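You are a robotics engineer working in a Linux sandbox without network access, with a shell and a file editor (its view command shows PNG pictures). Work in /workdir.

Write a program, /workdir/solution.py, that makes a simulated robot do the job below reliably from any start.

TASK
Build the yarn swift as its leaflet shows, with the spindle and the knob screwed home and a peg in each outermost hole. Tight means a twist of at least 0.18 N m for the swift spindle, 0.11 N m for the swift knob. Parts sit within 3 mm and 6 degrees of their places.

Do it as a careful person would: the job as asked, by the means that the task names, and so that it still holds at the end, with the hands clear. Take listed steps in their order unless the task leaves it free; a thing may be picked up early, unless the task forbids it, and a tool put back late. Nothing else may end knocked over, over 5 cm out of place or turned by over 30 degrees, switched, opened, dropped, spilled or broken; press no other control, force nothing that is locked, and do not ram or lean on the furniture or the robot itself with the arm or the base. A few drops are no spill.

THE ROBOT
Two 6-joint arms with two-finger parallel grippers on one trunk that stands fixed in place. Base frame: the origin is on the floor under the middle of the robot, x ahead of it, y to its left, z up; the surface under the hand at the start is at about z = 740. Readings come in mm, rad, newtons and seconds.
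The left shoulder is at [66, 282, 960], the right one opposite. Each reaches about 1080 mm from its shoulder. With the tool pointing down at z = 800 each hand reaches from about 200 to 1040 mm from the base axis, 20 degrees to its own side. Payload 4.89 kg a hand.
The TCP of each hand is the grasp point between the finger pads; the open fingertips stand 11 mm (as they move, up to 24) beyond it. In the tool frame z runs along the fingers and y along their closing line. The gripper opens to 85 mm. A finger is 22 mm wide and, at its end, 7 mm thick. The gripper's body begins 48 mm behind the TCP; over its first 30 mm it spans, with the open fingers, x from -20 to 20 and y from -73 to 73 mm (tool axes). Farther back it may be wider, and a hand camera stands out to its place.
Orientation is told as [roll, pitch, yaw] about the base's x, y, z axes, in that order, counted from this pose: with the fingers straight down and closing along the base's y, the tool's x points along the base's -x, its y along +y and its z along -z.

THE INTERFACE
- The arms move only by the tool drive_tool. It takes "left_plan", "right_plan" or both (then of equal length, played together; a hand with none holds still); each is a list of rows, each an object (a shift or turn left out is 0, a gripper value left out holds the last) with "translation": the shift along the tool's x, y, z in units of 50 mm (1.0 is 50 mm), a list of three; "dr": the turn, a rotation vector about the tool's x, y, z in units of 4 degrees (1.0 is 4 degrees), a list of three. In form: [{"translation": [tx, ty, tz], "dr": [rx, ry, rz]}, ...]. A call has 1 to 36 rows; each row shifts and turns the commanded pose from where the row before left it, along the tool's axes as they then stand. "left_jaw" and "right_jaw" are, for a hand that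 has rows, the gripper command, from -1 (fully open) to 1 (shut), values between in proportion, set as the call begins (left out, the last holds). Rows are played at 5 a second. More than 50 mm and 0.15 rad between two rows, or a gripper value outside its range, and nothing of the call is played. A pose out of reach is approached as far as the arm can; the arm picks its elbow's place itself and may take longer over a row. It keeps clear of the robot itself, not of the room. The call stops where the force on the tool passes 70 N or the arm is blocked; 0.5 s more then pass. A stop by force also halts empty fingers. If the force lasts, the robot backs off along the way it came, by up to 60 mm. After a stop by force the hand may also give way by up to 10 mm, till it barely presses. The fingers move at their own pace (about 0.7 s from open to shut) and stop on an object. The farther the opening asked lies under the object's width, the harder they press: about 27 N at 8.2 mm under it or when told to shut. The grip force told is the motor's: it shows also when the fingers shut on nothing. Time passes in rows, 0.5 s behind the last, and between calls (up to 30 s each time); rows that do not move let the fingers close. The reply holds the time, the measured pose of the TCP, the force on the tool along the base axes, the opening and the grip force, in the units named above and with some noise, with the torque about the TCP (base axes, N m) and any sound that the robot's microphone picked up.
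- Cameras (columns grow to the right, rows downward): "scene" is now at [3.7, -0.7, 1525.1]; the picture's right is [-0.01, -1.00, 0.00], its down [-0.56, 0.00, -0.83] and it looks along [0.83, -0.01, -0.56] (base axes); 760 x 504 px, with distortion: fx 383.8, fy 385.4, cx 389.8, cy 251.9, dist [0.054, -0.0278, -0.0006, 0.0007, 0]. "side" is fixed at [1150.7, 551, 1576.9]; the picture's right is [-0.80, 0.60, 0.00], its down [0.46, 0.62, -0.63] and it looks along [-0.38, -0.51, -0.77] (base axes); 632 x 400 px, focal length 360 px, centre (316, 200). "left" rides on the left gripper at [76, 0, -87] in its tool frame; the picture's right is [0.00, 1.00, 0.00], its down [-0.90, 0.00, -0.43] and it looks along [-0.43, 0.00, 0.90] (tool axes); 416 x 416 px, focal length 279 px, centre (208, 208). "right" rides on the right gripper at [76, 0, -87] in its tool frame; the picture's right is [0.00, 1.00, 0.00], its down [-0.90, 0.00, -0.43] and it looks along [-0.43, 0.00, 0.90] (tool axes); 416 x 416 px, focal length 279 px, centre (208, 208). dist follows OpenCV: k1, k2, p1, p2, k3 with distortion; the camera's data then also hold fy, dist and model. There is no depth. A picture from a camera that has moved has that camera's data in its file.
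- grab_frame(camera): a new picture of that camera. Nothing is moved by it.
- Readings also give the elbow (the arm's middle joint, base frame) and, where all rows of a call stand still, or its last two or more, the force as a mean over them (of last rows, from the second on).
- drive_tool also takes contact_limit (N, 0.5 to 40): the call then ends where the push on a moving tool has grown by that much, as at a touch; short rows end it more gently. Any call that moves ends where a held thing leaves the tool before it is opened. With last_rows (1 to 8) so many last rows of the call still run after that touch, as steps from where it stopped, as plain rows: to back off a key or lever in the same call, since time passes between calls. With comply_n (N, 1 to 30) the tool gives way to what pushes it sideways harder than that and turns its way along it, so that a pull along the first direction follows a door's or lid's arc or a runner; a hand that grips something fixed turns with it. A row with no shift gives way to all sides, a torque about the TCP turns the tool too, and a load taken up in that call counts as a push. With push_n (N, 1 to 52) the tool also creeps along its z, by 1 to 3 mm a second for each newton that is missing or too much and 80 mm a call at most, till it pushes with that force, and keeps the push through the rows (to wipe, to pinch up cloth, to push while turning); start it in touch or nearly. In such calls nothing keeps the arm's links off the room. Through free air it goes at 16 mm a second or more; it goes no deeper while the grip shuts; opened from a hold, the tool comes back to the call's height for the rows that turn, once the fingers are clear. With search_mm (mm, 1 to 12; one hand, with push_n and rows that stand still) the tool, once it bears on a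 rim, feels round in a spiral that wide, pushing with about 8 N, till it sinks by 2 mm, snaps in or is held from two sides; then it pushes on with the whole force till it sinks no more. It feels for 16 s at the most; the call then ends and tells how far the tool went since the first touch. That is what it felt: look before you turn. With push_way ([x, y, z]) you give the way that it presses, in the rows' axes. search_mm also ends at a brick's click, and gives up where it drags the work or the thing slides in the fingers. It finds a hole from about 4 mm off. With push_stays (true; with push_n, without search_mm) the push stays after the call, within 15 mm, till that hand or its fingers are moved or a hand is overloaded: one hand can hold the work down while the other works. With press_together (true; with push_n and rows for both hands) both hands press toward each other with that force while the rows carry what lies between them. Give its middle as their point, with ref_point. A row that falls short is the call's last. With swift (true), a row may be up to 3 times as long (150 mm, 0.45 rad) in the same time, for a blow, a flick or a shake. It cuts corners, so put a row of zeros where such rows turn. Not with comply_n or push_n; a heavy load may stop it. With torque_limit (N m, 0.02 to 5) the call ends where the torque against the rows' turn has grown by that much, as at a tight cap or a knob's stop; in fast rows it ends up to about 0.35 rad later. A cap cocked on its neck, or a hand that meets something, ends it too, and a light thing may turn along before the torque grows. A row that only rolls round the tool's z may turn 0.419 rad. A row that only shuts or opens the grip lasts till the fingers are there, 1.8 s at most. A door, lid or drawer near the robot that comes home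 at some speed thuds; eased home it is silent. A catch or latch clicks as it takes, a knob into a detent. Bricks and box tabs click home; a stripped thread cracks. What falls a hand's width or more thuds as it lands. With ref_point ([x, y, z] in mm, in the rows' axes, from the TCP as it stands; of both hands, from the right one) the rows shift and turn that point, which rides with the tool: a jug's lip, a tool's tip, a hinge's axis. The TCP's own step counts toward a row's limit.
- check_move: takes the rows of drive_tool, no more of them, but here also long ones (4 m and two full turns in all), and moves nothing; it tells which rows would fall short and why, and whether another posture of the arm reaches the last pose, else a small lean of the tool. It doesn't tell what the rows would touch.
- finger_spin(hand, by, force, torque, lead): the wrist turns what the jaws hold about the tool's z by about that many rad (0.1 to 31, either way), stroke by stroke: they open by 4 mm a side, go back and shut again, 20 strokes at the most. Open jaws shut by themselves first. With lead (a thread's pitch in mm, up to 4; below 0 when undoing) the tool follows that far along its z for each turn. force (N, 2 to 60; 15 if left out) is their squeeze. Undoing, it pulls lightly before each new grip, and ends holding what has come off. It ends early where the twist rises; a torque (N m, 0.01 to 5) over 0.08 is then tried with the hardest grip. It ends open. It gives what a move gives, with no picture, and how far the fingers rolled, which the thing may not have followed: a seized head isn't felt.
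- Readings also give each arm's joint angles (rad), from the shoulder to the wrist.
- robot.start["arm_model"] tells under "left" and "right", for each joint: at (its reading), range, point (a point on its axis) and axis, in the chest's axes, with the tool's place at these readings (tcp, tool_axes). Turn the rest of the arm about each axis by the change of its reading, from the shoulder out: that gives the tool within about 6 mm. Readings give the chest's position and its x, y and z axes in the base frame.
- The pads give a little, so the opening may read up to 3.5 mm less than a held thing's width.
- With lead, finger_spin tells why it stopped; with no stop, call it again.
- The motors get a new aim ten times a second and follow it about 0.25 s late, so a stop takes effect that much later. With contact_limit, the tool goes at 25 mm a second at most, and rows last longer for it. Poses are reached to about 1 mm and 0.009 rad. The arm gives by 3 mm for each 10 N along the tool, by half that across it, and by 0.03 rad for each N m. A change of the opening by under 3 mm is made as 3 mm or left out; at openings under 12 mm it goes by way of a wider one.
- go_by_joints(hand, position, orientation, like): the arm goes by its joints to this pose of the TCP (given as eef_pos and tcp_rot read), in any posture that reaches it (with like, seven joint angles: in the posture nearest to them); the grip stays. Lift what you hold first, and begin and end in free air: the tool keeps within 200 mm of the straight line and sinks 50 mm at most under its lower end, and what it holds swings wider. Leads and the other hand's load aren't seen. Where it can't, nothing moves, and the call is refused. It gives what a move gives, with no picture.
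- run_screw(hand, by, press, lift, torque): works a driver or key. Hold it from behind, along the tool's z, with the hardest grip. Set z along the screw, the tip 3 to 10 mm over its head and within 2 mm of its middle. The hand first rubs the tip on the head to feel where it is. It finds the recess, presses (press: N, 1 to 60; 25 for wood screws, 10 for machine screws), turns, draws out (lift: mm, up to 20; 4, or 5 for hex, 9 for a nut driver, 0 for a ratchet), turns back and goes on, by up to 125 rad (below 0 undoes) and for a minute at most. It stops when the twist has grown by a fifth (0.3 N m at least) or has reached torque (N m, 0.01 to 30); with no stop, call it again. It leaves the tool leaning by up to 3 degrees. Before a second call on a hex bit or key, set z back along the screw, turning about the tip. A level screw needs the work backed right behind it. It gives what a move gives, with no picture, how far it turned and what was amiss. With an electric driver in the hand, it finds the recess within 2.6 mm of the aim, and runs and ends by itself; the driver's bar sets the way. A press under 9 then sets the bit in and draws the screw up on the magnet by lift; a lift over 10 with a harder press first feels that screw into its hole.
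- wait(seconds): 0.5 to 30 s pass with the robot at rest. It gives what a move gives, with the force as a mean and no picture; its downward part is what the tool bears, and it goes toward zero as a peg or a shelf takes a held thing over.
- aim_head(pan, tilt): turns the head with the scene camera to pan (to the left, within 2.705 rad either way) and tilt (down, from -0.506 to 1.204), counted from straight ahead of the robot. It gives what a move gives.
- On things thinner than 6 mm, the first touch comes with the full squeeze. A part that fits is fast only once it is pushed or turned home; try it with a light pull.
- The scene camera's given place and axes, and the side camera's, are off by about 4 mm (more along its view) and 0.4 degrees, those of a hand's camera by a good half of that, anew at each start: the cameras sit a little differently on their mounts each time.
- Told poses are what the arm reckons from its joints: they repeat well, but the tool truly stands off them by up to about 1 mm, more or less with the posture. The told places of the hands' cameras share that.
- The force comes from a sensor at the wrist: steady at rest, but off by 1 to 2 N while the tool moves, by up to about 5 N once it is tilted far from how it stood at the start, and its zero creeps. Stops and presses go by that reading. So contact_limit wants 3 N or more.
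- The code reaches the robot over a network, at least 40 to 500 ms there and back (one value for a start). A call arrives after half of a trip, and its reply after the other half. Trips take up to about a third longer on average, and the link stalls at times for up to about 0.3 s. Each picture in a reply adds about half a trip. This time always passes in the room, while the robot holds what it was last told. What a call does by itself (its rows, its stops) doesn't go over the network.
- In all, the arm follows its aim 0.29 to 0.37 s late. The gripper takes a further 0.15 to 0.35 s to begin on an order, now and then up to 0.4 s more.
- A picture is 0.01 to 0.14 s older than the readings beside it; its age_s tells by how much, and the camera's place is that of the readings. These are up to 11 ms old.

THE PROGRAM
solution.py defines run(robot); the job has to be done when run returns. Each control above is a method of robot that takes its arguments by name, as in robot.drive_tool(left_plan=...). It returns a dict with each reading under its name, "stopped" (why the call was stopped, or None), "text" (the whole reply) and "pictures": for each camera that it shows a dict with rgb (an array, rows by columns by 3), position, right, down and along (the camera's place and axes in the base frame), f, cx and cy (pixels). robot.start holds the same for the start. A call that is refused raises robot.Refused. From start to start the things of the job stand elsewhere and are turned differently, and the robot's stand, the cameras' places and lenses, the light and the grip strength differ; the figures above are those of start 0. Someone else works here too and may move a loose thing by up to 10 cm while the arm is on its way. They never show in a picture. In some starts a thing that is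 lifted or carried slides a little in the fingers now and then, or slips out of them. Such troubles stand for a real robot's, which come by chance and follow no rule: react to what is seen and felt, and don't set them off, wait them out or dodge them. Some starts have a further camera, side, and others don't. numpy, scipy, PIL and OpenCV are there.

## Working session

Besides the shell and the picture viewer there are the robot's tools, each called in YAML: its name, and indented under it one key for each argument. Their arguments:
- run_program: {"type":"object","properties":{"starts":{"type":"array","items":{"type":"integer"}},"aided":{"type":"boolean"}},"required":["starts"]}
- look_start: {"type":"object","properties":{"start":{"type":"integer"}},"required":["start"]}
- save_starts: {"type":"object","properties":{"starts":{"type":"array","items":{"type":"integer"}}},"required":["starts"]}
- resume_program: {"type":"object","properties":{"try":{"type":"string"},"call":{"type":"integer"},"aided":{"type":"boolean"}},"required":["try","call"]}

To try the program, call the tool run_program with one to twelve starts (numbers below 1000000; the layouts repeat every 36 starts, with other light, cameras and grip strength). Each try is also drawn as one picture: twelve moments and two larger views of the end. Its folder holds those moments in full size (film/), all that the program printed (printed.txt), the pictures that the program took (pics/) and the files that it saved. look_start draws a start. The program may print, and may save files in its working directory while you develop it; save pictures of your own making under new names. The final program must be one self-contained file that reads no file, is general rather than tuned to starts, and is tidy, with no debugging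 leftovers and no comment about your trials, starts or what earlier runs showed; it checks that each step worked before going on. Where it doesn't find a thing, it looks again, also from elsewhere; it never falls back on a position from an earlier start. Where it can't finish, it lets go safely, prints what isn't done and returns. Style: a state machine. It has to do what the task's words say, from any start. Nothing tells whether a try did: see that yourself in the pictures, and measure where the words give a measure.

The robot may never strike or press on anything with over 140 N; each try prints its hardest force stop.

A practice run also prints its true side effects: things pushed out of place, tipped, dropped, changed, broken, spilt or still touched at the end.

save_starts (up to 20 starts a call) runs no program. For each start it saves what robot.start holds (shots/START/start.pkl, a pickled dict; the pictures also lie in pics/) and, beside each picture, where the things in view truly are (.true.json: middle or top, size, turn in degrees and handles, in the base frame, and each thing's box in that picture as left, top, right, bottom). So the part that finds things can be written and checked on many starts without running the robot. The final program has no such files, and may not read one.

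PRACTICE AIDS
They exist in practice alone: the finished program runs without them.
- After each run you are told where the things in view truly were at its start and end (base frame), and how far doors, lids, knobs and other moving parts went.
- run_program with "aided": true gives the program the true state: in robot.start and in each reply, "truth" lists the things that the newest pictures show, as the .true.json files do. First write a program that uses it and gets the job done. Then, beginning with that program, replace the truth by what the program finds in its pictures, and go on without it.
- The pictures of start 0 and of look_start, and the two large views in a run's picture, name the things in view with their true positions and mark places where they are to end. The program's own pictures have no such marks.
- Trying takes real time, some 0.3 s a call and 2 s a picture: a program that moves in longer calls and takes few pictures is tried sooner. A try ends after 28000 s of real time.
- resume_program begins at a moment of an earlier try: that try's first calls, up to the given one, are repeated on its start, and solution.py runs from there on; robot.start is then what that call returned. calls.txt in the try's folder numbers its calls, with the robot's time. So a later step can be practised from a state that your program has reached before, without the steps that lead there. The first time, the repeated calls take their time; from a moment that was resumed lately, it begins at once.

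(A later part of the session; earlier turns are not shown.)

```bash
        height = self.height_in_seat(part, seat, views)
        if height is None:
            raise Setback(f"the {part.name} does not stand straight")
        if height > 2 or not tight:
            part.pose, self.cocked = moved(seat.pose, UP * height), tight
            raise Setback(f"the {part.name} is not screwed home")
        part.pose, self.seats[part] = seat.pose, seat

    def align_arms(self):
        """Turns the arms back over the feet where they have swung away."""
        scene = self.scene
        arms = [part for part in scene.built if part.shape is ARM]
        for _ in range(6):
            error = wrap(bearing(scene.foot.pose[:3, 0]) - bearing(arms[0].pose[:3, 0]), np.pi)
            if abs(error) < 2 * DEG:
                return
            change = turned(np.eye(4), turn(UP * np.clip(error, -0.5, 0.5)), arms[0].position)
            hand, tool = self.planner.turning(arms, change)
            self.travel(hand, backed(tool, APPROACH), 46.0)
            if hand.drive(tool, step=4, contact_limit=6):
                self.withdraw(hand, APPROACH)
                raise Setback("the fingers met something on their way to the arm")
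            hand.set_gap(24.0)
            hand.drive(*(turned(tool, turn(turn_vector(change[:3, :3]) * share), arms[0].position)
                         for share in (0.25, 0.5, 0.75, 1)), step=4)
            hand.set_gap(44.0)
            self.withdraw(hand, APPROACH)
            for part in scene.built:
                if part.shape in (ARM, PEG):
                    part.pose = change @ part.pose
            self.refit_swift(self.look_at(arms[0]))
        raise Setback("the arms do not stay over the feet")

    def check_built(self, views):
        """Takes the parts that have left their seats off the list; returns the state that puts them back."""
        scene = self.scene
        for part in scene.built[:0:-1]:
            covered = part.shape is not PEG and part is not scene.built[-1]
            if covered or self.refit(Part(part.name, part.shape, part.pose), views, 1.0, part) > GOOD_FIT:
                continue
            if not self.is_seated(part, self.seats[part]):
                scene.built.remove(part)
                part.pose = None
                self.survey()
                return self.check_built(views) or self.state_of[part]
        return None

    # When things go wrong

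    def make_safe(self):
        """Frees the feet, puts down whatever is held, and parks the hands."""
        self.free_feet()
        for hand in self.hands:
            if hand.held:
                self.lift(hand)
                part = hand.held
                places = self.scene.free_places(part, self.ways_to_lie(part, part.axis))
                goals = [(goal, cost) for place, cost in places for goal in turns_of(part.shape, place)]
                grip = Grip(hand.grip, hand.gap, 0, 0)
                cost, goal = self.planner.delivery(hand, part, grip, goals, CARRY_HEIGHT, 0) if goals else (np.inf, None)
                if np.isfinite(cost):
                    self.put_down(hand, goal)
                else:
                    self.lower(hand, TABLE_TOP, 4.0)
                    self.release(hand)
            elif not self.is_parked(hand) and hand.tool[2, 3] < 930:
                self.withdraw(hand, 30)
        for hand in self.hands:
            self.park(hand)

    def recover(self, setback):
        """Gets the hands clear and looks at everything afresh; tells whether to go on."""
        while True:
            print(f"Setback while trying to {self.state.value}: {setback}")
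            self.setbacks[self.state] += 1
            if self.setbacks[self.state] > MAX_SETBACKS:
                return False
            try:
                if getattr(setback, "part", None) in self.scene.loose():
                    setback.part.pose = None
                self.make_safe()
                if self.state is not State.SURVEY:
                    self.state = self.check_built(self.survey()) or self.state
                return True
            except (Setback, self.robot.Refused) as further:
                setback = further

    def give_up(self):
        try:
            self.make_safe()
        except (Setback, self.robot.Refused) as setback:
            print(f"The hands could not be parked: {setback}")
        states = list(State)
        print("Not done: " + "; ".join(state.value for state in states[states.index(self.state):-1]) + ".")


def run(robot):
    Job(robot).run()
E
python - <<'E'
s=open('/workdir/src/a_geometry.py').read()
s=s.replace("import itertools\nfrom dataclasses import dataclass\n","import itertools\nfrom collections import Counter\nfrom dataclasses import dataclass\nfrom enum import Enum\n")
open('/workdir/src/a_geometry.py','w').write(s)
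s=open('/workdir/src/g_skills.py').read()
s=s.replace('''    def refit(self, part, views, play):''','''    def refit(self, part, views, play, *without):''').replace('''        return fit([part], views, self.others(part), (play, play, 0.3 * play, tilt, tilt, 0.02 * play), (8, 5, 3, 2))''','''        leeway = (play, play, 0.3 * play, tilt, tilt, 0.02 * play)
        return fit([part], views, self.others(part, *without), leeway, (8, 5, 3, 2))''')
open('/workdir/src/g_skills.py','w').write(s)
s=open('/workdir/src/f_planning.py').read()
s=s.replace('''    def path(self''','''    def is_clear(self, hand, tool):
        """Whether the hand, with what it holds, has room at this pose."""
        points = carry(tool @ hand.grip, hand.held.shape.surface)
        return min(self.room(hand, tool, hand.gap, hand.held),
                   clearance(points, 0.0, self.scene.things(hand.held))) > 12

    def path(self''')
s+='''
    def turning(self, arms, change):
        """A hand and a pose from which it can grip one of the arms and turn them like this."""
        options = []
        for hand, arm, place, way in itertools.product(self.hands, arms, (85, -85), (1, -1)):
            tool = pose(arm.position + place * arm.pose[:3, 0] + UP * (fingertip(30) - 4),
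                        axes(-UP, way * arm.pose[:3, 0]))
            cost = Posture(hand.side, [tool, change @ tool]).strain().sum() + self.cramp(hand, [tool], 46, 30, arm)[0]
            options.append((cost, hand, tool))
        cost, hand, tool = min(options, key=lambda option: option[0])
        if not np.isfinite(cost):
            raise Setback("there is no room to turn the arms")
        return hand, tool
'''
open('/workdir/src/f_planning.py','w').write(s)
E
cat > dev/trace.py <<'E'
# ---- development hook: logs to trace.txt, saves views
import time as _time, pickle as _pickle, traceback as _tb
np.set_printoptions(precision=1, suppress=True, linewidth=170)
_LOG = []; _VIEWS = []; _TRUTH = {}; _T0 = _time.process_time(); _J = [None]; _N = [0]; _SIM = [0]
def _log(*a): _LOG.append(f"[c{_N[0]} v{len(_VIEWS)} t{_SIM[0]:.0f} cpu{_time.process_time()-_T0:.0f}] " + " ".join(str(x) for x in a))
def _p(at): return 'None' if at is None else f"{at[:3,3]} tilt{angle_between(at[:3,2],UP)/DEG:.1f} yaw{bearing(at[:3,0])/DEG:.1f}"
class _Spy:
    def __init__(s, r): s.r = r; s.start = r.start; s.Refused = r.Refused
    def __getattr__(s, n):
        def f(**k):
            _N[0] += 1; rep = getattr(s.r, n)(**k); _SIM[0] = rep.get('time', _SIM[0])
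            if n == 'finger_spin': _log('   spin', k, '->', rep['stopped'], rep.get('fingers rolled'), 'z', rep[k['hand']+'_eef_pos'][2])
            elif rep.get('stopped') and 'as was asked' not in rep['stopped']: _log('   STOP', rep['stopped'])
            if rep.get('heard'): _log('   HEARD', rep['heard'])
            if n == 'grab_frame': s.pic = rep['pictures'][k['camera']]; s.truth = rep.get('truth')
            return rep
        return f
def _true(part):
    T = _J[0].robot.truth
    if not T or part.pose is None: return ''
    c = [t for t in T if t['name'].split()[-1] == part.name.split()[-1]]
    if not c: return ''
    t = min(c, key=lambda t: norm(np.array(t['centre']) - part.position))
    return f" | truth-est {np.array(t['centre']) - part.position} tilt{t['tilt']} yaw{t['yaw']}"
def _wrap(cls, name, after=None, before=None):
    old = getattr(cls, name)
    def new(self, *a, **k):
        if before: before(self, *a, **k)
        r = old(self, *a, **k)
        if after: after(self, r, *a, **k)
        return r
    setattr(cls, name, new)
def _pic(s, v, h):
    _VIEWS.append(dict(pic=s.robot.pic, cam=h.name, corr=h.camera.correction, tool=h.tool, gap=h.gap, state=s.state.name, truth=s.robot.truth,
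        held=s.scene.parts.index(h.held) if h.held else None, poses=[p.pose for p in s.scene.parts + [s.scene.holder, s.scene.board]], built=[s.scene.parts.index(p) for p in s.scene.built]))
_wrap(Worker, 'picture', _pic)
_wrap(Worker, 'calibrate', lambda s, r, h, v: _log('calibrated', h.name, h.camera.correction[:3, 3], turn_vector(h.camera.correction[:3, :3]) / DEG))
_wrap(Worker, 'survey', lambda s, r, *a: _log('survey', '; '.join(f"{p.name} {p.position.round()} t{angle_between(p.axis,UP)/DEG:.0f}" for p in s.scene.loose())))
_wrap(Worker, 'locate', lambda s, r, p: _log(' located', p.name, _p(p.pose), _true(p)))
_wrap(Worker, 'pick', lambda s, r, m: _log(' picked gap', m.hand.gap), lambda s, m: _log(' pick', m.part.name, m.hand.name, f'lean{m.grip.lean/DEG:.0f} cost{m.cost:.1f} open{m.opening:.0f} grip', m.grip.at[:3, 3], 'goal', _p(m.goal)))
_wrap(Worker, 'refit_swift', lambda s, r, v: _log(f'  swift {r:.2f}', _p(s.scene.foot.pose), _true(s.scene.foot), *[f'armyaw{bearing(p.pose[:3,0])/DEG:.1f}' for p in s.scene.built[4:5]]))
def _g0(s, h, v): s._g = h.grip
_wrap(Worker, 'refit_grip', lambda s, r, h, v: _log('  grip change', h.grip[:3, 3] - s._g[:3, 3], turn_vector(h.grip[:3, :3] @ s._g[:3, :3].T) / DEG, 'score %.2f' % fit([Part('', h.held.shape, h.held.pose)], [v], (), FIXED, (2,)), _true(h.held)), _g0)
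_wrap(Worker, 'aim_at', lambda s, r, h, at: _log('  aimed err', h.held.position - at[:3, 3], 'at', at[:3, 3]))
_wrap(Worker, 'lower', lambda s, r, h, z, st: _log(f'  lower to {z:.1f}: touched {r} z {h.held.position[2]:.1f}'))
_wrap(Worker, 'height_in_seat', lambda s, r, p, seat, *a: _log(' height_in_seat', p.name, r if r is None else round(r, 1), _true(p)))
_wrap(Worker, 'press_feet', lambda s, r, h, t: _log(' pressing', h.name, _p(h.tool), 'off', h.tool[:3, 3] - t[:3, 3]))
_wrap(Job, 'put_aside', None, lambda s, p, *a: _log(' put aside', p.name))
_wrap(Planner, 'turning', lambda s, r, a, c: _log(' align by %.1f' % (turn_vector(c[:3, :3])[2] / DEG)))
_wrap(Scene, 'choose_site', lambda s, r: _log('site', _p(s.site), [p.name for p in s.in_the_way()]))
_wrap(Job, 'recover', None, lambda s, e: _log('SETBACK', e))
for _s in State:
    if _s is not State.DONE: _wrap(Job, 'do_' + _s.name.lower(), None, lambda s: (_log('==', s.state.name), _snap(s)))
_SNAPS = []
def _snap(j):
    sc = j.scene; al = sc.parts + [sc.holder, sc.board, sc.leaflet]
    _SNAPS.append(dict(call=_N[0], state=j.state.name, poses=[p.pose for p in al], built=[al.index(p) for p in sc.built], site=sc.site,
        seats={al.index(p): (al.index(s.carrier) if s.carrier else None, s.offset, s.entry, s.drop, j.state_of[p].name) for p, s in j.seats.items()},
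        cams=[(h.camera.correction, h.camera.green, h.camera.brightness) for h in j.hands], tools=[(h.tool, h.aim, h.gap) for h in j.hands]))
RESUME = None
def run(robot):
    if RESUME:
        sn = _pickle.loads(RESUME)
        for h, (t, a, g) in zip(('left', 'right'), sn['tools']):
            robot.start.setdefault(h + '_eef_pos', t[:3, 3]); robot.start.setdefault(h + '_finger_gap', g)
            robot.start.setdefault(h + '_tcp_rot', Rotation.from_matrix(t[:3, :3] @ TOOL_DOWN).as_euler('xyz'))
    j = _J[0] = Job(_Spy(robot)); j.robot.truth = None
    if RESUME:
        sc = j.scene; al = sc.parts + [sc.holder, sc.board, sc.leaflet]; _N[0] = sn['call']
        for p, at in zip(al, sn['poses']): p.pose = at
        sc.built = [al[i] for i in sn['built']]; sc.site = sn['site']; j.state = State[sn['state']]
        for i, (c, o, e, d, st) in sn['seats'].items(): j.seats[al[i]] = Seat(None if c is None else al[c], o, e, d); j.state_of[al[i]] = State[st]
        for h, c, t in zip(j.hands, sn['cams'], sn['tools']): h.camera.correction, h.camera.green, h.camera.brightness = c; h.track(t[1])
    try: j.run()
    except Exception: _log(_tb.format_exc()); print('CRASH', _tb.format_exc()[-700:])
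    finally:
        _log('end'); open('trace.txt', 'w').write('\n'.join(_LOG) + '\n'); _pickle.dump(dict(views=_VIEWS, snaps=_SNAPS), open('trace.pkl', 'wb'))
E
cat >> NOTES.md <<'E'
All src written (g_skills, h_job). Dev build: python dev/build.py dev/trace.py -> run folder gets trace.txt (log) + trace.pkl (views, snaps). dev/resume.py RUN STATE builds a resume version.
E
cat > dev/resume.py <<'E'
import sys,pickle,os
# resume.py RUN STATE [n] -> solution.py that continues from that state; prints the call number
sn=[s for s in pickle.load(open(sys.argv[1]+'/trace.pkl','rb'))['snaps'] if s['state']==sys.argv[2]][int(sys.argv[3]) if len(sys.argv)>3 else 0]
open('/tmp/res_hook.py','w').write('RESUME = %r\n'%pickle.dumps(sn))
os.system('python /workdir/dev/build.py /workdir/dev/trace.py /tmp/res_hook.py '+' '.join(sys.argv[4:])); print('call',sn['call'])
E
python dev/build.py dev/trace.py && python -c "import solution" && timeout 300 python dev/t_plan.py 0 13; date
```

```text
0 site [716.  90.] -43 way [] sw:l0/0.5 cr:r0/1.2 sp:l45/4.1 H1.3 wa:l0/1.0 ar:l0/0.8 ar:l0/1.2 wa:l0/2.0 kn:r0/0.3 H3.2 pe:r0/0.5 pe:l-30/1.9 pe:r0/0.1 pe:r0/0.2 31s
13 site [733. 211.] 136 way [] sw:l0/0.5 cr:l0/1.2 sp:l-45/3.1 H1.3 wa:l0/1.0 ar:l0/0.8 ar:l0/1.2 wa:l-8/2.8 kn:l0/0.1 H3.1 pe:l0/0.1 pe:r0/0.0 pe:l-8/0.9 pe:l-30/1.4 23s
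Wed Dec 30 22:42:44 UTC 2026
```

```bash
cd /workdir && wc -l src/*.py dev/*.py
```

```text
   152 src/a_geometry.py
   102 src/b_parts.py
   185 src/c_arm.py
   267 src/d_pictures.py
   213 src/e_finding.py
   358 src/f_planning.py
   396 src/g_skills.py
   347 src/h_job.py
    74 dev/base.py
     4 dev/build.py
    40 dev/collect.py
    48 dev/data.py
    18 dev/e1.py
    20 dev/e10.py
    28 dev/e2.py
    27 dev/e3.py
    12 dev/e4.py
    20 dev/e5.py
     7 dev/e6.py
    12 dev/e7.py
    18 dev/e8.py
    20 dev/e9.py
    16 dev/meas.py
    19 dev/meas2.py
    11 dev/mont.py
     5 dev/resume.py
    13 dev/sheet.py
    11 dev/show.py
    17 dev/t_cal.py
    26 dev/t_cal2.py
    35 dev/t_find.py
    32 dev/t_plan.py
    14 dev/tab.py
    77 dev/trace.py
  2644 total
```

```bash
cd /workdir && cat src/a_geometry.py src/b_parts.py src/c_arm.py
```

```text
"""Builds the yarn swift of the leaflet with two arms.

The program keeps a model of where every part lies, fits that model to the hand
cameras' pictures, and plans each grip against it. A state machine (class Job)
goes through the leaflet's steps and checks each one before it goes on.
Lengths are in mm, angles in rad, poses are 4 x 4 matrices in the base frame.
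"""
import itertools
from collections import Counter
from dataclasses import dataclass
from enum import Enum

import cv2
import numpy as np
from scipy.spatial.transform import Rotation

# --------------------------------------------------------------------------
# Geometry
# --------------------------------------------------------------------------

AHEAD, LEFT, UP = np.eye(3)
DEG = np.pi / 180


def norm(v):
    return np.linalg.norm(v, axis=-1)


def unit(v):
    v = np.asarray(v, float)
    return v / np.maximum(norm(v), 1e-9)[..., None]


def heading(angle):
    return np.array([np.cos(angle), np.sin(angle), 0.0])


def bearing(v):
    return np.arctan2(v[1], v[0])


def wrap(angle, period=2 * np.pi):
    return (angle + period / 2) % period - period / 2


def angle_between(a, b):
    return np.arccos(np.clip(np.sum(unit(a) * unit(b), -1), -1, 1))


def turn(vector):
    return cv2.Rodrigues(np.asarray(vector, float))[0]


def turn_vector(rotation):
    return Rotation.from_matrix(rotation).as_rotvec()


def swing(a, b):
    """The least turn that takes direction a to direction b."""
    axis = np.cross(a, b)
    if norm(axis) < 1e-9:
        axis = np.cross(a, [0.6, 0.48, 0.64])
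    return turn(unit(axis) * angle_between(a, b))


def axes(z, x):
    """The rotation with this z axis, and its x axis as near to x as can be."""
    z = unit(z)
    x = unit(x - z * np.dot(x, z))
    return np.stack([x, np.cross(z, x), z], 1)


def pose(position=(0, 0, 0), rotation=np.eye(3)):
    matrix = np.eye(4)
    matrix[:3, :3], matrix[:3, 3] = rotation, position
    return matrix


FLIP = pose(rotation=turn(AHEAD * np.pi))


def inverse(matrix):
    return pose(-matrix[:3, :3].T @ matrix[:3, 3], matrix[:3, :3].T)


def moved(matrix, shift):
    result = np.array(matrix, float)
    result[..., :3, 3] += shift
    return result


def backed(tool, distance):
    return moved(tool, -distance * tool[..., :3, 2])


def turned(matrix, rotation, about=None):
    about = matrix[:3, 3] if about is None else about
    return pose(about + rotation @ (matrix[:3, 3] - about), rotation @ matrix[:3, :3])


def carry(matrices, points):
    """Points (k, 3) taken along by one pose or by a stack of poses."""
    return points @ np.swapaxes(matrices[..., :3, :3], -1, -2) + matrices[..., None, :3, 3]


def grid(*values):
    return np.array(list(itertools.product(*values)), float)


def line(a, b, spacing):
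    a, b = np.asarray(a, float), np.asarray(b, float)
    return np.linspace(a, b, int(np.ceil(norm(b - a) / spacing)) + 1)


def ring(radius, height, count=24):
    angles = np.arange(count) * 2 * np.pi / count
    return np.stack([radius * np.cos(angles), radius * np.sin(angles), np.full(count, height)], 1)


class Box:
    def __init__(self, low, high):
        self.low, self.high = np.array(low, float), np.array(high, float)
        self.corners = grid(*zip(low, high))

    def distance(self, points):
        excess = np.maximum(self.low - points, points - self.high)
        return norm(np.maximum(excess, 0)) + np.minimum(excess.max(-1), 0)

    def surface(self):
        edges = [(a, b) for a, b in itertools.combinations(self.corners, 2) if np.sum(a != b) == 1]
        return np.unique(np.vstack([line(a, b, 14) for a, b in edges]), axis=0)


class Round:
    """A convex body turned about z, given as (height, diameter) pairs."""

    def __init__(self, *profile):
        self.profile = np.array(profile, float)
        self.corners = np.vstack([ring(d / 2, z) for z, d in profile])

    def distance(self, points):
        heights, diameters = self.profile.T
        z = points[..., 2]
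        radial = norm(points[..., :2]) - np.interp(z, heights, diameters) / 2
        axial = np.maximum(heights[0] - z, z - heights[-1])
        return np.hypot(np.maximum(radial, 0), np.maximum(axial, 0)) + np.minimum(np.maximum(radial, axial), 0)

    def surface(self):
        heights, diameters = self.profile.T
        levels = np.union1d(heights, np.arange(heights[0], heights[-1], 12))
        widths = np.interp(levels, heights, diameters)
        return np.vstack([ring(d / 2, z, 12 if d > 16 else 6) for z, d in zip(levels, widths)])
# --------------------------------------------------------------------------
# The parts
# --------------------------------------------------------------------------

TABLE_TOP = 740.0
BOARD_SIZE = np.array([360.0, 760.0, 9.0])
BOARD_TOP = TABLE_TOP + BOARD_SIZE[2]
PEG_RADIUS = 155.0
HOLDER_FLOOR = 8.0  # how high the pegs stand in their holder


class Shape:
    """Convex bodies with their colours, and rims as (middle, outward z, diameter; below 0 for no hole).

    A bar lies along x with its notch towards +z; a round part has its upper end towards +z.
    """

    def __init__(self, bodies, rims=(), size=None, band=None):
        self.bodies, self.rims, self.size, self.band = bodies, rims, size, band
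        self.is_bar = size is not None
        self.colour = bodies[0][1]
        self.surface = np.vstack([body.surface() for body, _ in bodies])
        self.radius = norm(self.surface).max()
        self.middle = UP * (np.mean(band[:2]) if band else 0)

    def distance(self, points):
        return np.min([body.distance(points) for body, _ in self.bodies], axis=0)

    def marks(self, eye):
        """What an eye sees within the outline: (kind, points, directions along the edge).

        An "inner" edge has to show; at a "blank", where the other face has one, none may.
        """
        marks = [("inner" if diameter > 0 else "blank", np.add(middle, ring(abs(diameter) / 2, 0, 10)),
                  np.cross(ring(1, 0, 10), UP) * side)
                 for middle, side, diameter in self.rims if side * unit(eye - middle)[2] > 0.5]
        if self.is_bar and abs(unit(eye)[2]) > 0.5:
            _, width, height = self.size
            points = grid((-width / 2 - 0.3, width / 2 + 0.3), np.linspace(-0.35, 0.35, 10) * width,
                          [np.sign(eye[2]) * height / 2])
            marks.append(("inner" if eye[2] > 0 else "blank", points, -np.sign(points[:, :1]) * LEFT))
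        return [(kind, *(np.vstack([mark[i] for mark in marks if mark[0] == kind]) for i in (1, 2)))
                for kind in sorted({mark[0] for mark in marks})]


def bar(length, width, height, colour, bore, other_holes=(), insert=None):
    l, w, h, notch = length / 2, width / 2, height / 2, width / 2 + 0.3
    bodies = [Box((-notch, -w, -h), (notch, w, 0)), Box((-l, -w, -h), (-notch, w, h)), Box((notch, -w, -h), (l, w, h))]
    rims = [((0, 0, 0), 1, insert or bore), ((0, 0, -h), -1, bore)]
    rims += [((x, 0, side * h), side, 9.6) for x in other_holes for side in (1, -1)]
    return Shape([(body, colour) for body in bodies], rims, size=np.array([length, width, height], float))


SWIFT_FOOT = bar(240, 40, 18, "red", 6.4, insert=12.4)
CROSS_FOOT = bar(240, 40, 18, "red", 6.4)
ARM = bar(340, 30, 16, "pale", 8.6, (-PEG_RADIUS, -125, -95, 95, 125, PEG_RADIUS))
# band: the stretch of a round part that is gripped, as (from, to, diameter)
WASHER = Shape([(Round((-4, 34.8), (-3.4, 36), (3.4, 36), (4, 34.8)), "white")],
               [((0, 0, 4), 1, 8.8), ((0, 0, -4), -1, 8.8)], band=(-3.5, 3.5, 36))
KNOB = Shape([(Round((-6.6, 21), (-3.4, 31.7), (7.4, 31.7), (11, 21.2)), "yellow"),
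              (Round((-11, 21), (-4, 21)), "yellow")],
             [((0, 0, -11), -1, 8.0), ((0, 0, 11), 1, -8.0)], band=(-3.4, 7.4, 31.5))
SPINDLE = Shape([(Round((-29.5, 26), (-27, 30), (-2, 30), (0.5, 26)), "red"),
                 (Round((-44.5, 4.6), (-43.5, 5.6), (-29, 5.6)), "steel"),
                 (Round((0, 8), (33.5, 8), (44.5, 7)), "steel")], band=(-27, -2, 30))
PEG = Shape([(Round((-35.5, 13), (26, 13), (33, 11)), "brown"),
             (Round((33, 11), (42, 14.4), (47, 12), (49.5, 7)), "brown"),
             (Round((-49.5, 7.6), (-48.5, 8.8), (-35, 8.8)), "brown")], band=(-33, 24, 13))
HOLDER = Shape([(Box((-125, -24, -11), (125, 24, 11)), "green")], [((-100, 0, 11), 1, 6.6)])
BOARD = Shape([(Box(-BOARD_SIZE / 2, BOARD_SIZE / 2), "green")])
# The room that the leaflet, which leans back behind the board, may take up.
LEAFLET = Shape([(Box((x, -290, 0), (460, 290, top)), "white")
                 for x, top in ((215, 40), (235, 90), (260, 150), (290, 210), (320, 280))])


class Part:
    def __init__(self, name, shape, at=None):
        self.name, self.shape, self.pose = name, shape, at

    @property
    def position(self):
        return self.pose[:3, 3]

    @property
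    def axis(self):
        return self.pose[:3, 2]

    def distance(self, points):
        return self.shape.distance((points - self.position) @ self.pose[:3, :3])


def clearance(points, radii, parts, limit=60.0):
    """The least room between spheres (..., k, 3) and the table or these parts, up to limit."""
    radii = np.broadcast_to(radii, points.shape[:-1])
    room = np.minimum(points[..., 2] - TABLE_TOP - radii, limit)
    for part in parts:
        corners = carry(part.pose, part.shape.surface)
        reach = (radii + limit)[..., None]
        near = np.all((points > corners.min(0) - reach) & (points < corners.max(0) + reach), -1)
        if near.any():
            room[near] = np.minimum(room[near], part.distance(points[near]) - radii[near])
    return room.min(-1)
# --------------------------------------------------------------------------
# The arms: reach, bulk and motion
# --------------------------------------------------------------------------

TOOL_DOWN = np.diag([-1.0, 1.0, -1.0])
CAMERA_MOUNT = pose((76, 0, -87), axes([-0.43, 0, 0.903], LEFT))
UPPER_ARM, FOREARM, WRIST_OFFSET, WRIST_LINK, TOOL_LENGTH = 425.0, 392.0, 134.0, 100.0, 242.0
MAX_STRETCH, MAX_ROLL = 808.0, 168 * DEG
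WIDEST = 85.0


class Setback(Exception):
    """Something did not go as planned; part is what may no longer be where it was thought to be."""

    def __init__(self, message, part=None):
        super().__init__(message)
        self.part = part


def fingertip(gap):
    """How far the fingertips stand beyond the TCP."""
    return float(np.interp(gap, [0, 15, 30, 45, 60, 85], [24.6, 24.8, 24.2, 22.4, 19.3, 11.5]))


def gripper_spheres(gap):
    """The gripper with its camera as spheres (x, y, z, radius) in the tool frame."""
    tip, inner = fingertip(gap), gap / 2
    finger = [(x, inner + y, tip - back, 0) for x in (-11, -5.5, 0, 5.5, 11)
              for y, back in ((0, 0), (0, 9), (0, 18), (0, 27), (0, 37), (7, 0), (8, 7), (13, 14), (14, 22), (14, 30))]
    knuckle, elbow = (inner + 10, tip - 44), (inner + 24, tip - 50)
    joint = (55 + 0.1 * gap, -68 - 0.28 * gap)
    for a, b in ((knuckle, elbow), (elbow, joint), (knuckle, (14, -78)), (joint, (30, -95))):
        finger += [(x, y, z, 8) for y, z in line(a, b, 13) for x in (-10, 10)]
    finger = np.array(finger, float)
    palm = [(x, y, z, 10) for x in (-10, 10) for y, z in ((0, -58), (-14, -60), (14, -60), (-30, -74), (30, -74))]
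    body = [(x, y, z, 20) for x, y, z in np.vstack([ring(21, -98, 8), ring(21, -122, 8)])]
    body += [(0, 0, z, 43) for z in (-150, -185, -220)]
    fittings = [(83, 0, -100, 20), (58, 0, -112, 10)] + [(-46, y, z, 16) for y in (-9, 9) for z in (-92, -108)]
    return np.vstack([finger, finger * [1, -1, 1, 1], palm, body, fittings])


class Posture:
    """How an arm stands for each of a stack of tool poses."""

    def __init__(self, side, tools):
        self.tools = tools = np.asarray(tools)
        self.side, self.shoulder = side, np.array([60.0, 420.0 * side, 960.0])
        along = tools[..., :3, 2]
        self.wrist = tools[..., :3, 3] - TOOL_LENGTH * along - self.shoulder
        pan = (np.arctan2(self.wrist[..., 1], self.wrist[..., 0])
               + side * np.arcsin(np.minimum(WRIST_OFFSET / norm(self.wrist[..., :2]), 1)))
        self.out = np.stack([np.cos(pan), np.sin(pan), 0 * pan], -1)
        self.across = np.cross(UP, self.out)
        self.link = unit(np.cross(along, self.across))
        self.end = self.wrist - WRIST_LINK * self.link + side * WRIST_OFFSET * self.across
        self.stretch = norm(self.end)
        x = tools[..., :3, 0]
        self.roll = np.arctan2(np.sum(np.cross(self.link, x) * along, -1), -np.sum(self.link * x, -1))
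        self.reachable = ((self.stretch < MAX_STRETCH) & (self.stretch > 260) & (np.abs(self.roll) < MAX_ROLL)
                          & (np.abs(np.sum(along * self.across, -1)) < 0.88) & (along[..., 2] < -0.3))

    def strain(self):
        """A cost that grows as the tool leans and as the arm nears its limits."""
        lean = angle_between(self.tools[..., :3, 2], -UP)
        cost = lean / (45 * DEG) + 0.5 * (self.roll / MAX_ROLL) ** 4 + (np.maximum(self.stretch - 700, 0) / 110) ** 2
        return np.where(self.reachable, cost, np.inf)

    def spheres(self):
        """The arm's links as spheres: middles (..., k, 3) and radii (k)."""
        span = np.minimum(self.stretch, UPPER_ARM + FOREARM - 1)[..., None]
        foot = (UPPER_ARM ** 2 + span ** 2 - FOREARM ** 2) / (2 * span)
        way = unit(self.end)
        elbow = foot * way + np.sqrt(np.maximum(UPPER_ARM ** 2 - foot ** 2, 0)) * np.cross(way, self.across)
        inward = -self.side * WRIST_OFFSET * self.across
        chain = [(0.5 * elbow + inward, elbow + inward, 5), (elbow, self.end, 9),
                 (self.end, self.end + 1.15 * inward, 4), (self.end + inward, self.wrist, 3),
                 (self.wrist, self.wrist - 15 * self.tools[..., :3, 2], 2)]
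        middles = [a + (b - a) * share for a, b, count in chain for share in np.linspace(0, 1, count)]
        return np.stack(middles, -2) + self.shoulder, np.array([62.0] * 6 + [48.0] * (len(middles) - 6))


def with_roll(side, position, along, roll):
    """The tool pose at this position and direction with the wrist rolled this far."""
    link = Posture(side, pose(position, axes(along, -AHEAD))).link
    return pose(position, axes(along, turn(-unit(along) * roll) @ -link))


def sweep(side, start, end, step=40.0, step_angle=0.12):
    """Tool poses along the straight way from start to end, within the wrist's range."""
    rolls = Posture(side, [start, end]).roll
    tilt = turn_vector(swing(start[:3, 2], end[:3, 2]))
    count = int(np.ceil(max(norm(end[:3, 3] - start[:3, 3]) / step,
                            (abs(rolls[1] - rolls[0]) + norm(tilt)) / step_angle, 1)))
    shares = np.arange(1, count + 1) / count
    if norm(turn_vector(start[:3, :3].T @ end[:3, :3])) < 0.2 and abs(rolls[1] - rolls[0]) < 2:
        whole = turn_vector(end[:3, :3] @ start[:3, :3].T)
        return [moved(turned(start, turn(whole * s)), s * (end[:3, 3] - start[:3, 3])) for s in shares]
    return [with_roll(side, start[:3, 3] + s * (end[:3, 3] - start[:3, 3]), turn(tilt * s) @ start[:3, 2],
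                      rolls[0] + s * (rolls[1] - rolls[0])) for s in shares]


class Hand:
    """One arm: its readings, its commanded pose and what it holds."""

    def __init__(self, robot, name, side):
        self.robot, self.name, self.side = robot, name, side
        self.camera = Camera()
        # The part between the fingers, its pose in the tool frame, and the gap when it was taken.
        self.held, self.grip, self.width = None, None, 0.0
        self.read(robot.start)
        self.aim = self.tool

    def read(self, reply):
        name = self.name
        rotation = Rotation.from_euler("xyz", reply[name + "_tcp_rot"]).as_matrix() @ TOOL_DOWN
        self.tool = pose(reply[name + "_eef_pos"], rotation)
        self.gap = reply[name + "_finger_gap"]
        if self.held:
            self.held.pose = self.tool @ self.grip

    def spheres(self, tools=None, gap=None):
        """Gripper and links as spheres, at the present pose or at a stack of poses."""
        tools = self.tool if tools is None else np.asarray(tools)
        gripper = gripper_spheres(self.gap if gap is None else gap)
        links, radii = Posture(self.side, tools).spheres()
        return np.concatenate([carry(tools, gripper[:, :3]), links], -2), np.append(gripper[:, 3], radii)

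    def follow(self, tools, gap=None, **options):
        """Drives through these tool poses; tells whether the contact_limit or torque_limit ended it."""
        rows, last = [], self.aim
        for tool in tools:
            step = inverse(last) @ tool
            spin = turn_vector(step[:3, :3])
            count = int(np.ceil(max(norm(step[:3, 3]) / 48, norm(spin) / 0.145, 1)))
            rows += [{"translation": (turn(-spin * i / count) @ step[:3, 3] / count / 50).tolist(),
                      "dr": (spin / count / (4 * DEG)).tolist()} for i in range(count)]
            last = tool
        if gap is not None:
            options[self.name + "_jaw"] = float(np.clip(1 - 2 * gap / WIDEST, -1, 1))
        for first in range(0, len(rows), 36):
            reply = self.robot.drive_tool(**{self.name + "_plan": rows[first:first + 36]}, **options)
            if reply["stopped"]:
                break
        self.read(reply)
        self.track(self.tool if reply["stopped"] or "push_n" in options else last)
        stop = reply["stopped"] or ""
        if self.held and ("left the tool" in stop or self.gap < self.width - 4):
            part, self.held = self.held, None
            raise Setback(f"the {part.name} slipped out of the fingers", part)
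        if stop and "asked" not in stop:
            raise Setback(f"the {self.name} arm was stopped: {stop}")
        return bool(stop)

    def track(self, aim):
        """Keeps the commanded pose, which is never told, within the arm's precision of the measured one."""
        offset = np.clip(aim[:3, 3] - self.tool[:3, 3], -0.7, 0.7)
        twist = np.clip(turn_vector(aim[:3, :3] @ self.tool[:3, :3].T), -0.006, 0.006)
        self.aim = moved(turned(self.tool, turn(twist)), offset)

    def drive(self, *waypoints, step=40.0, **options):
        """Goes straight from waypoint to waypoint, by step mm a row, with a rest at each."""
        tools, last = [], self.aim
        for waypoint in waypoints:
            tools += sweep(self.side, last, waypoint, step, min(0.14, step / 280 + 0.01)) + [waypoint]
            last = waypoint
        return self.follow(tools, **options)

    def set_gap(self, gap):
        self.follow([self.aim], gap=gap)

    def take(self, part, grip):
        self.held, self.grip, self.width = part, grip, self.gap
        part.pose = self.tool @ grip

    def let_go(self, gap):
        self.held = None
        self.set_gap(gap)

    def spin(self, by, lead, torque):
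        """Turns what is between the fingers; tells whether the twist reached the torque."""
        self.held = None
        reply = self.robot.finger_spin(hand=self.name, by=by, lead=lead, torque=torque)
        self.read(reply)
        self.track(self.tool)
        return "torque asked" in (reply["stopped"] or "")
```

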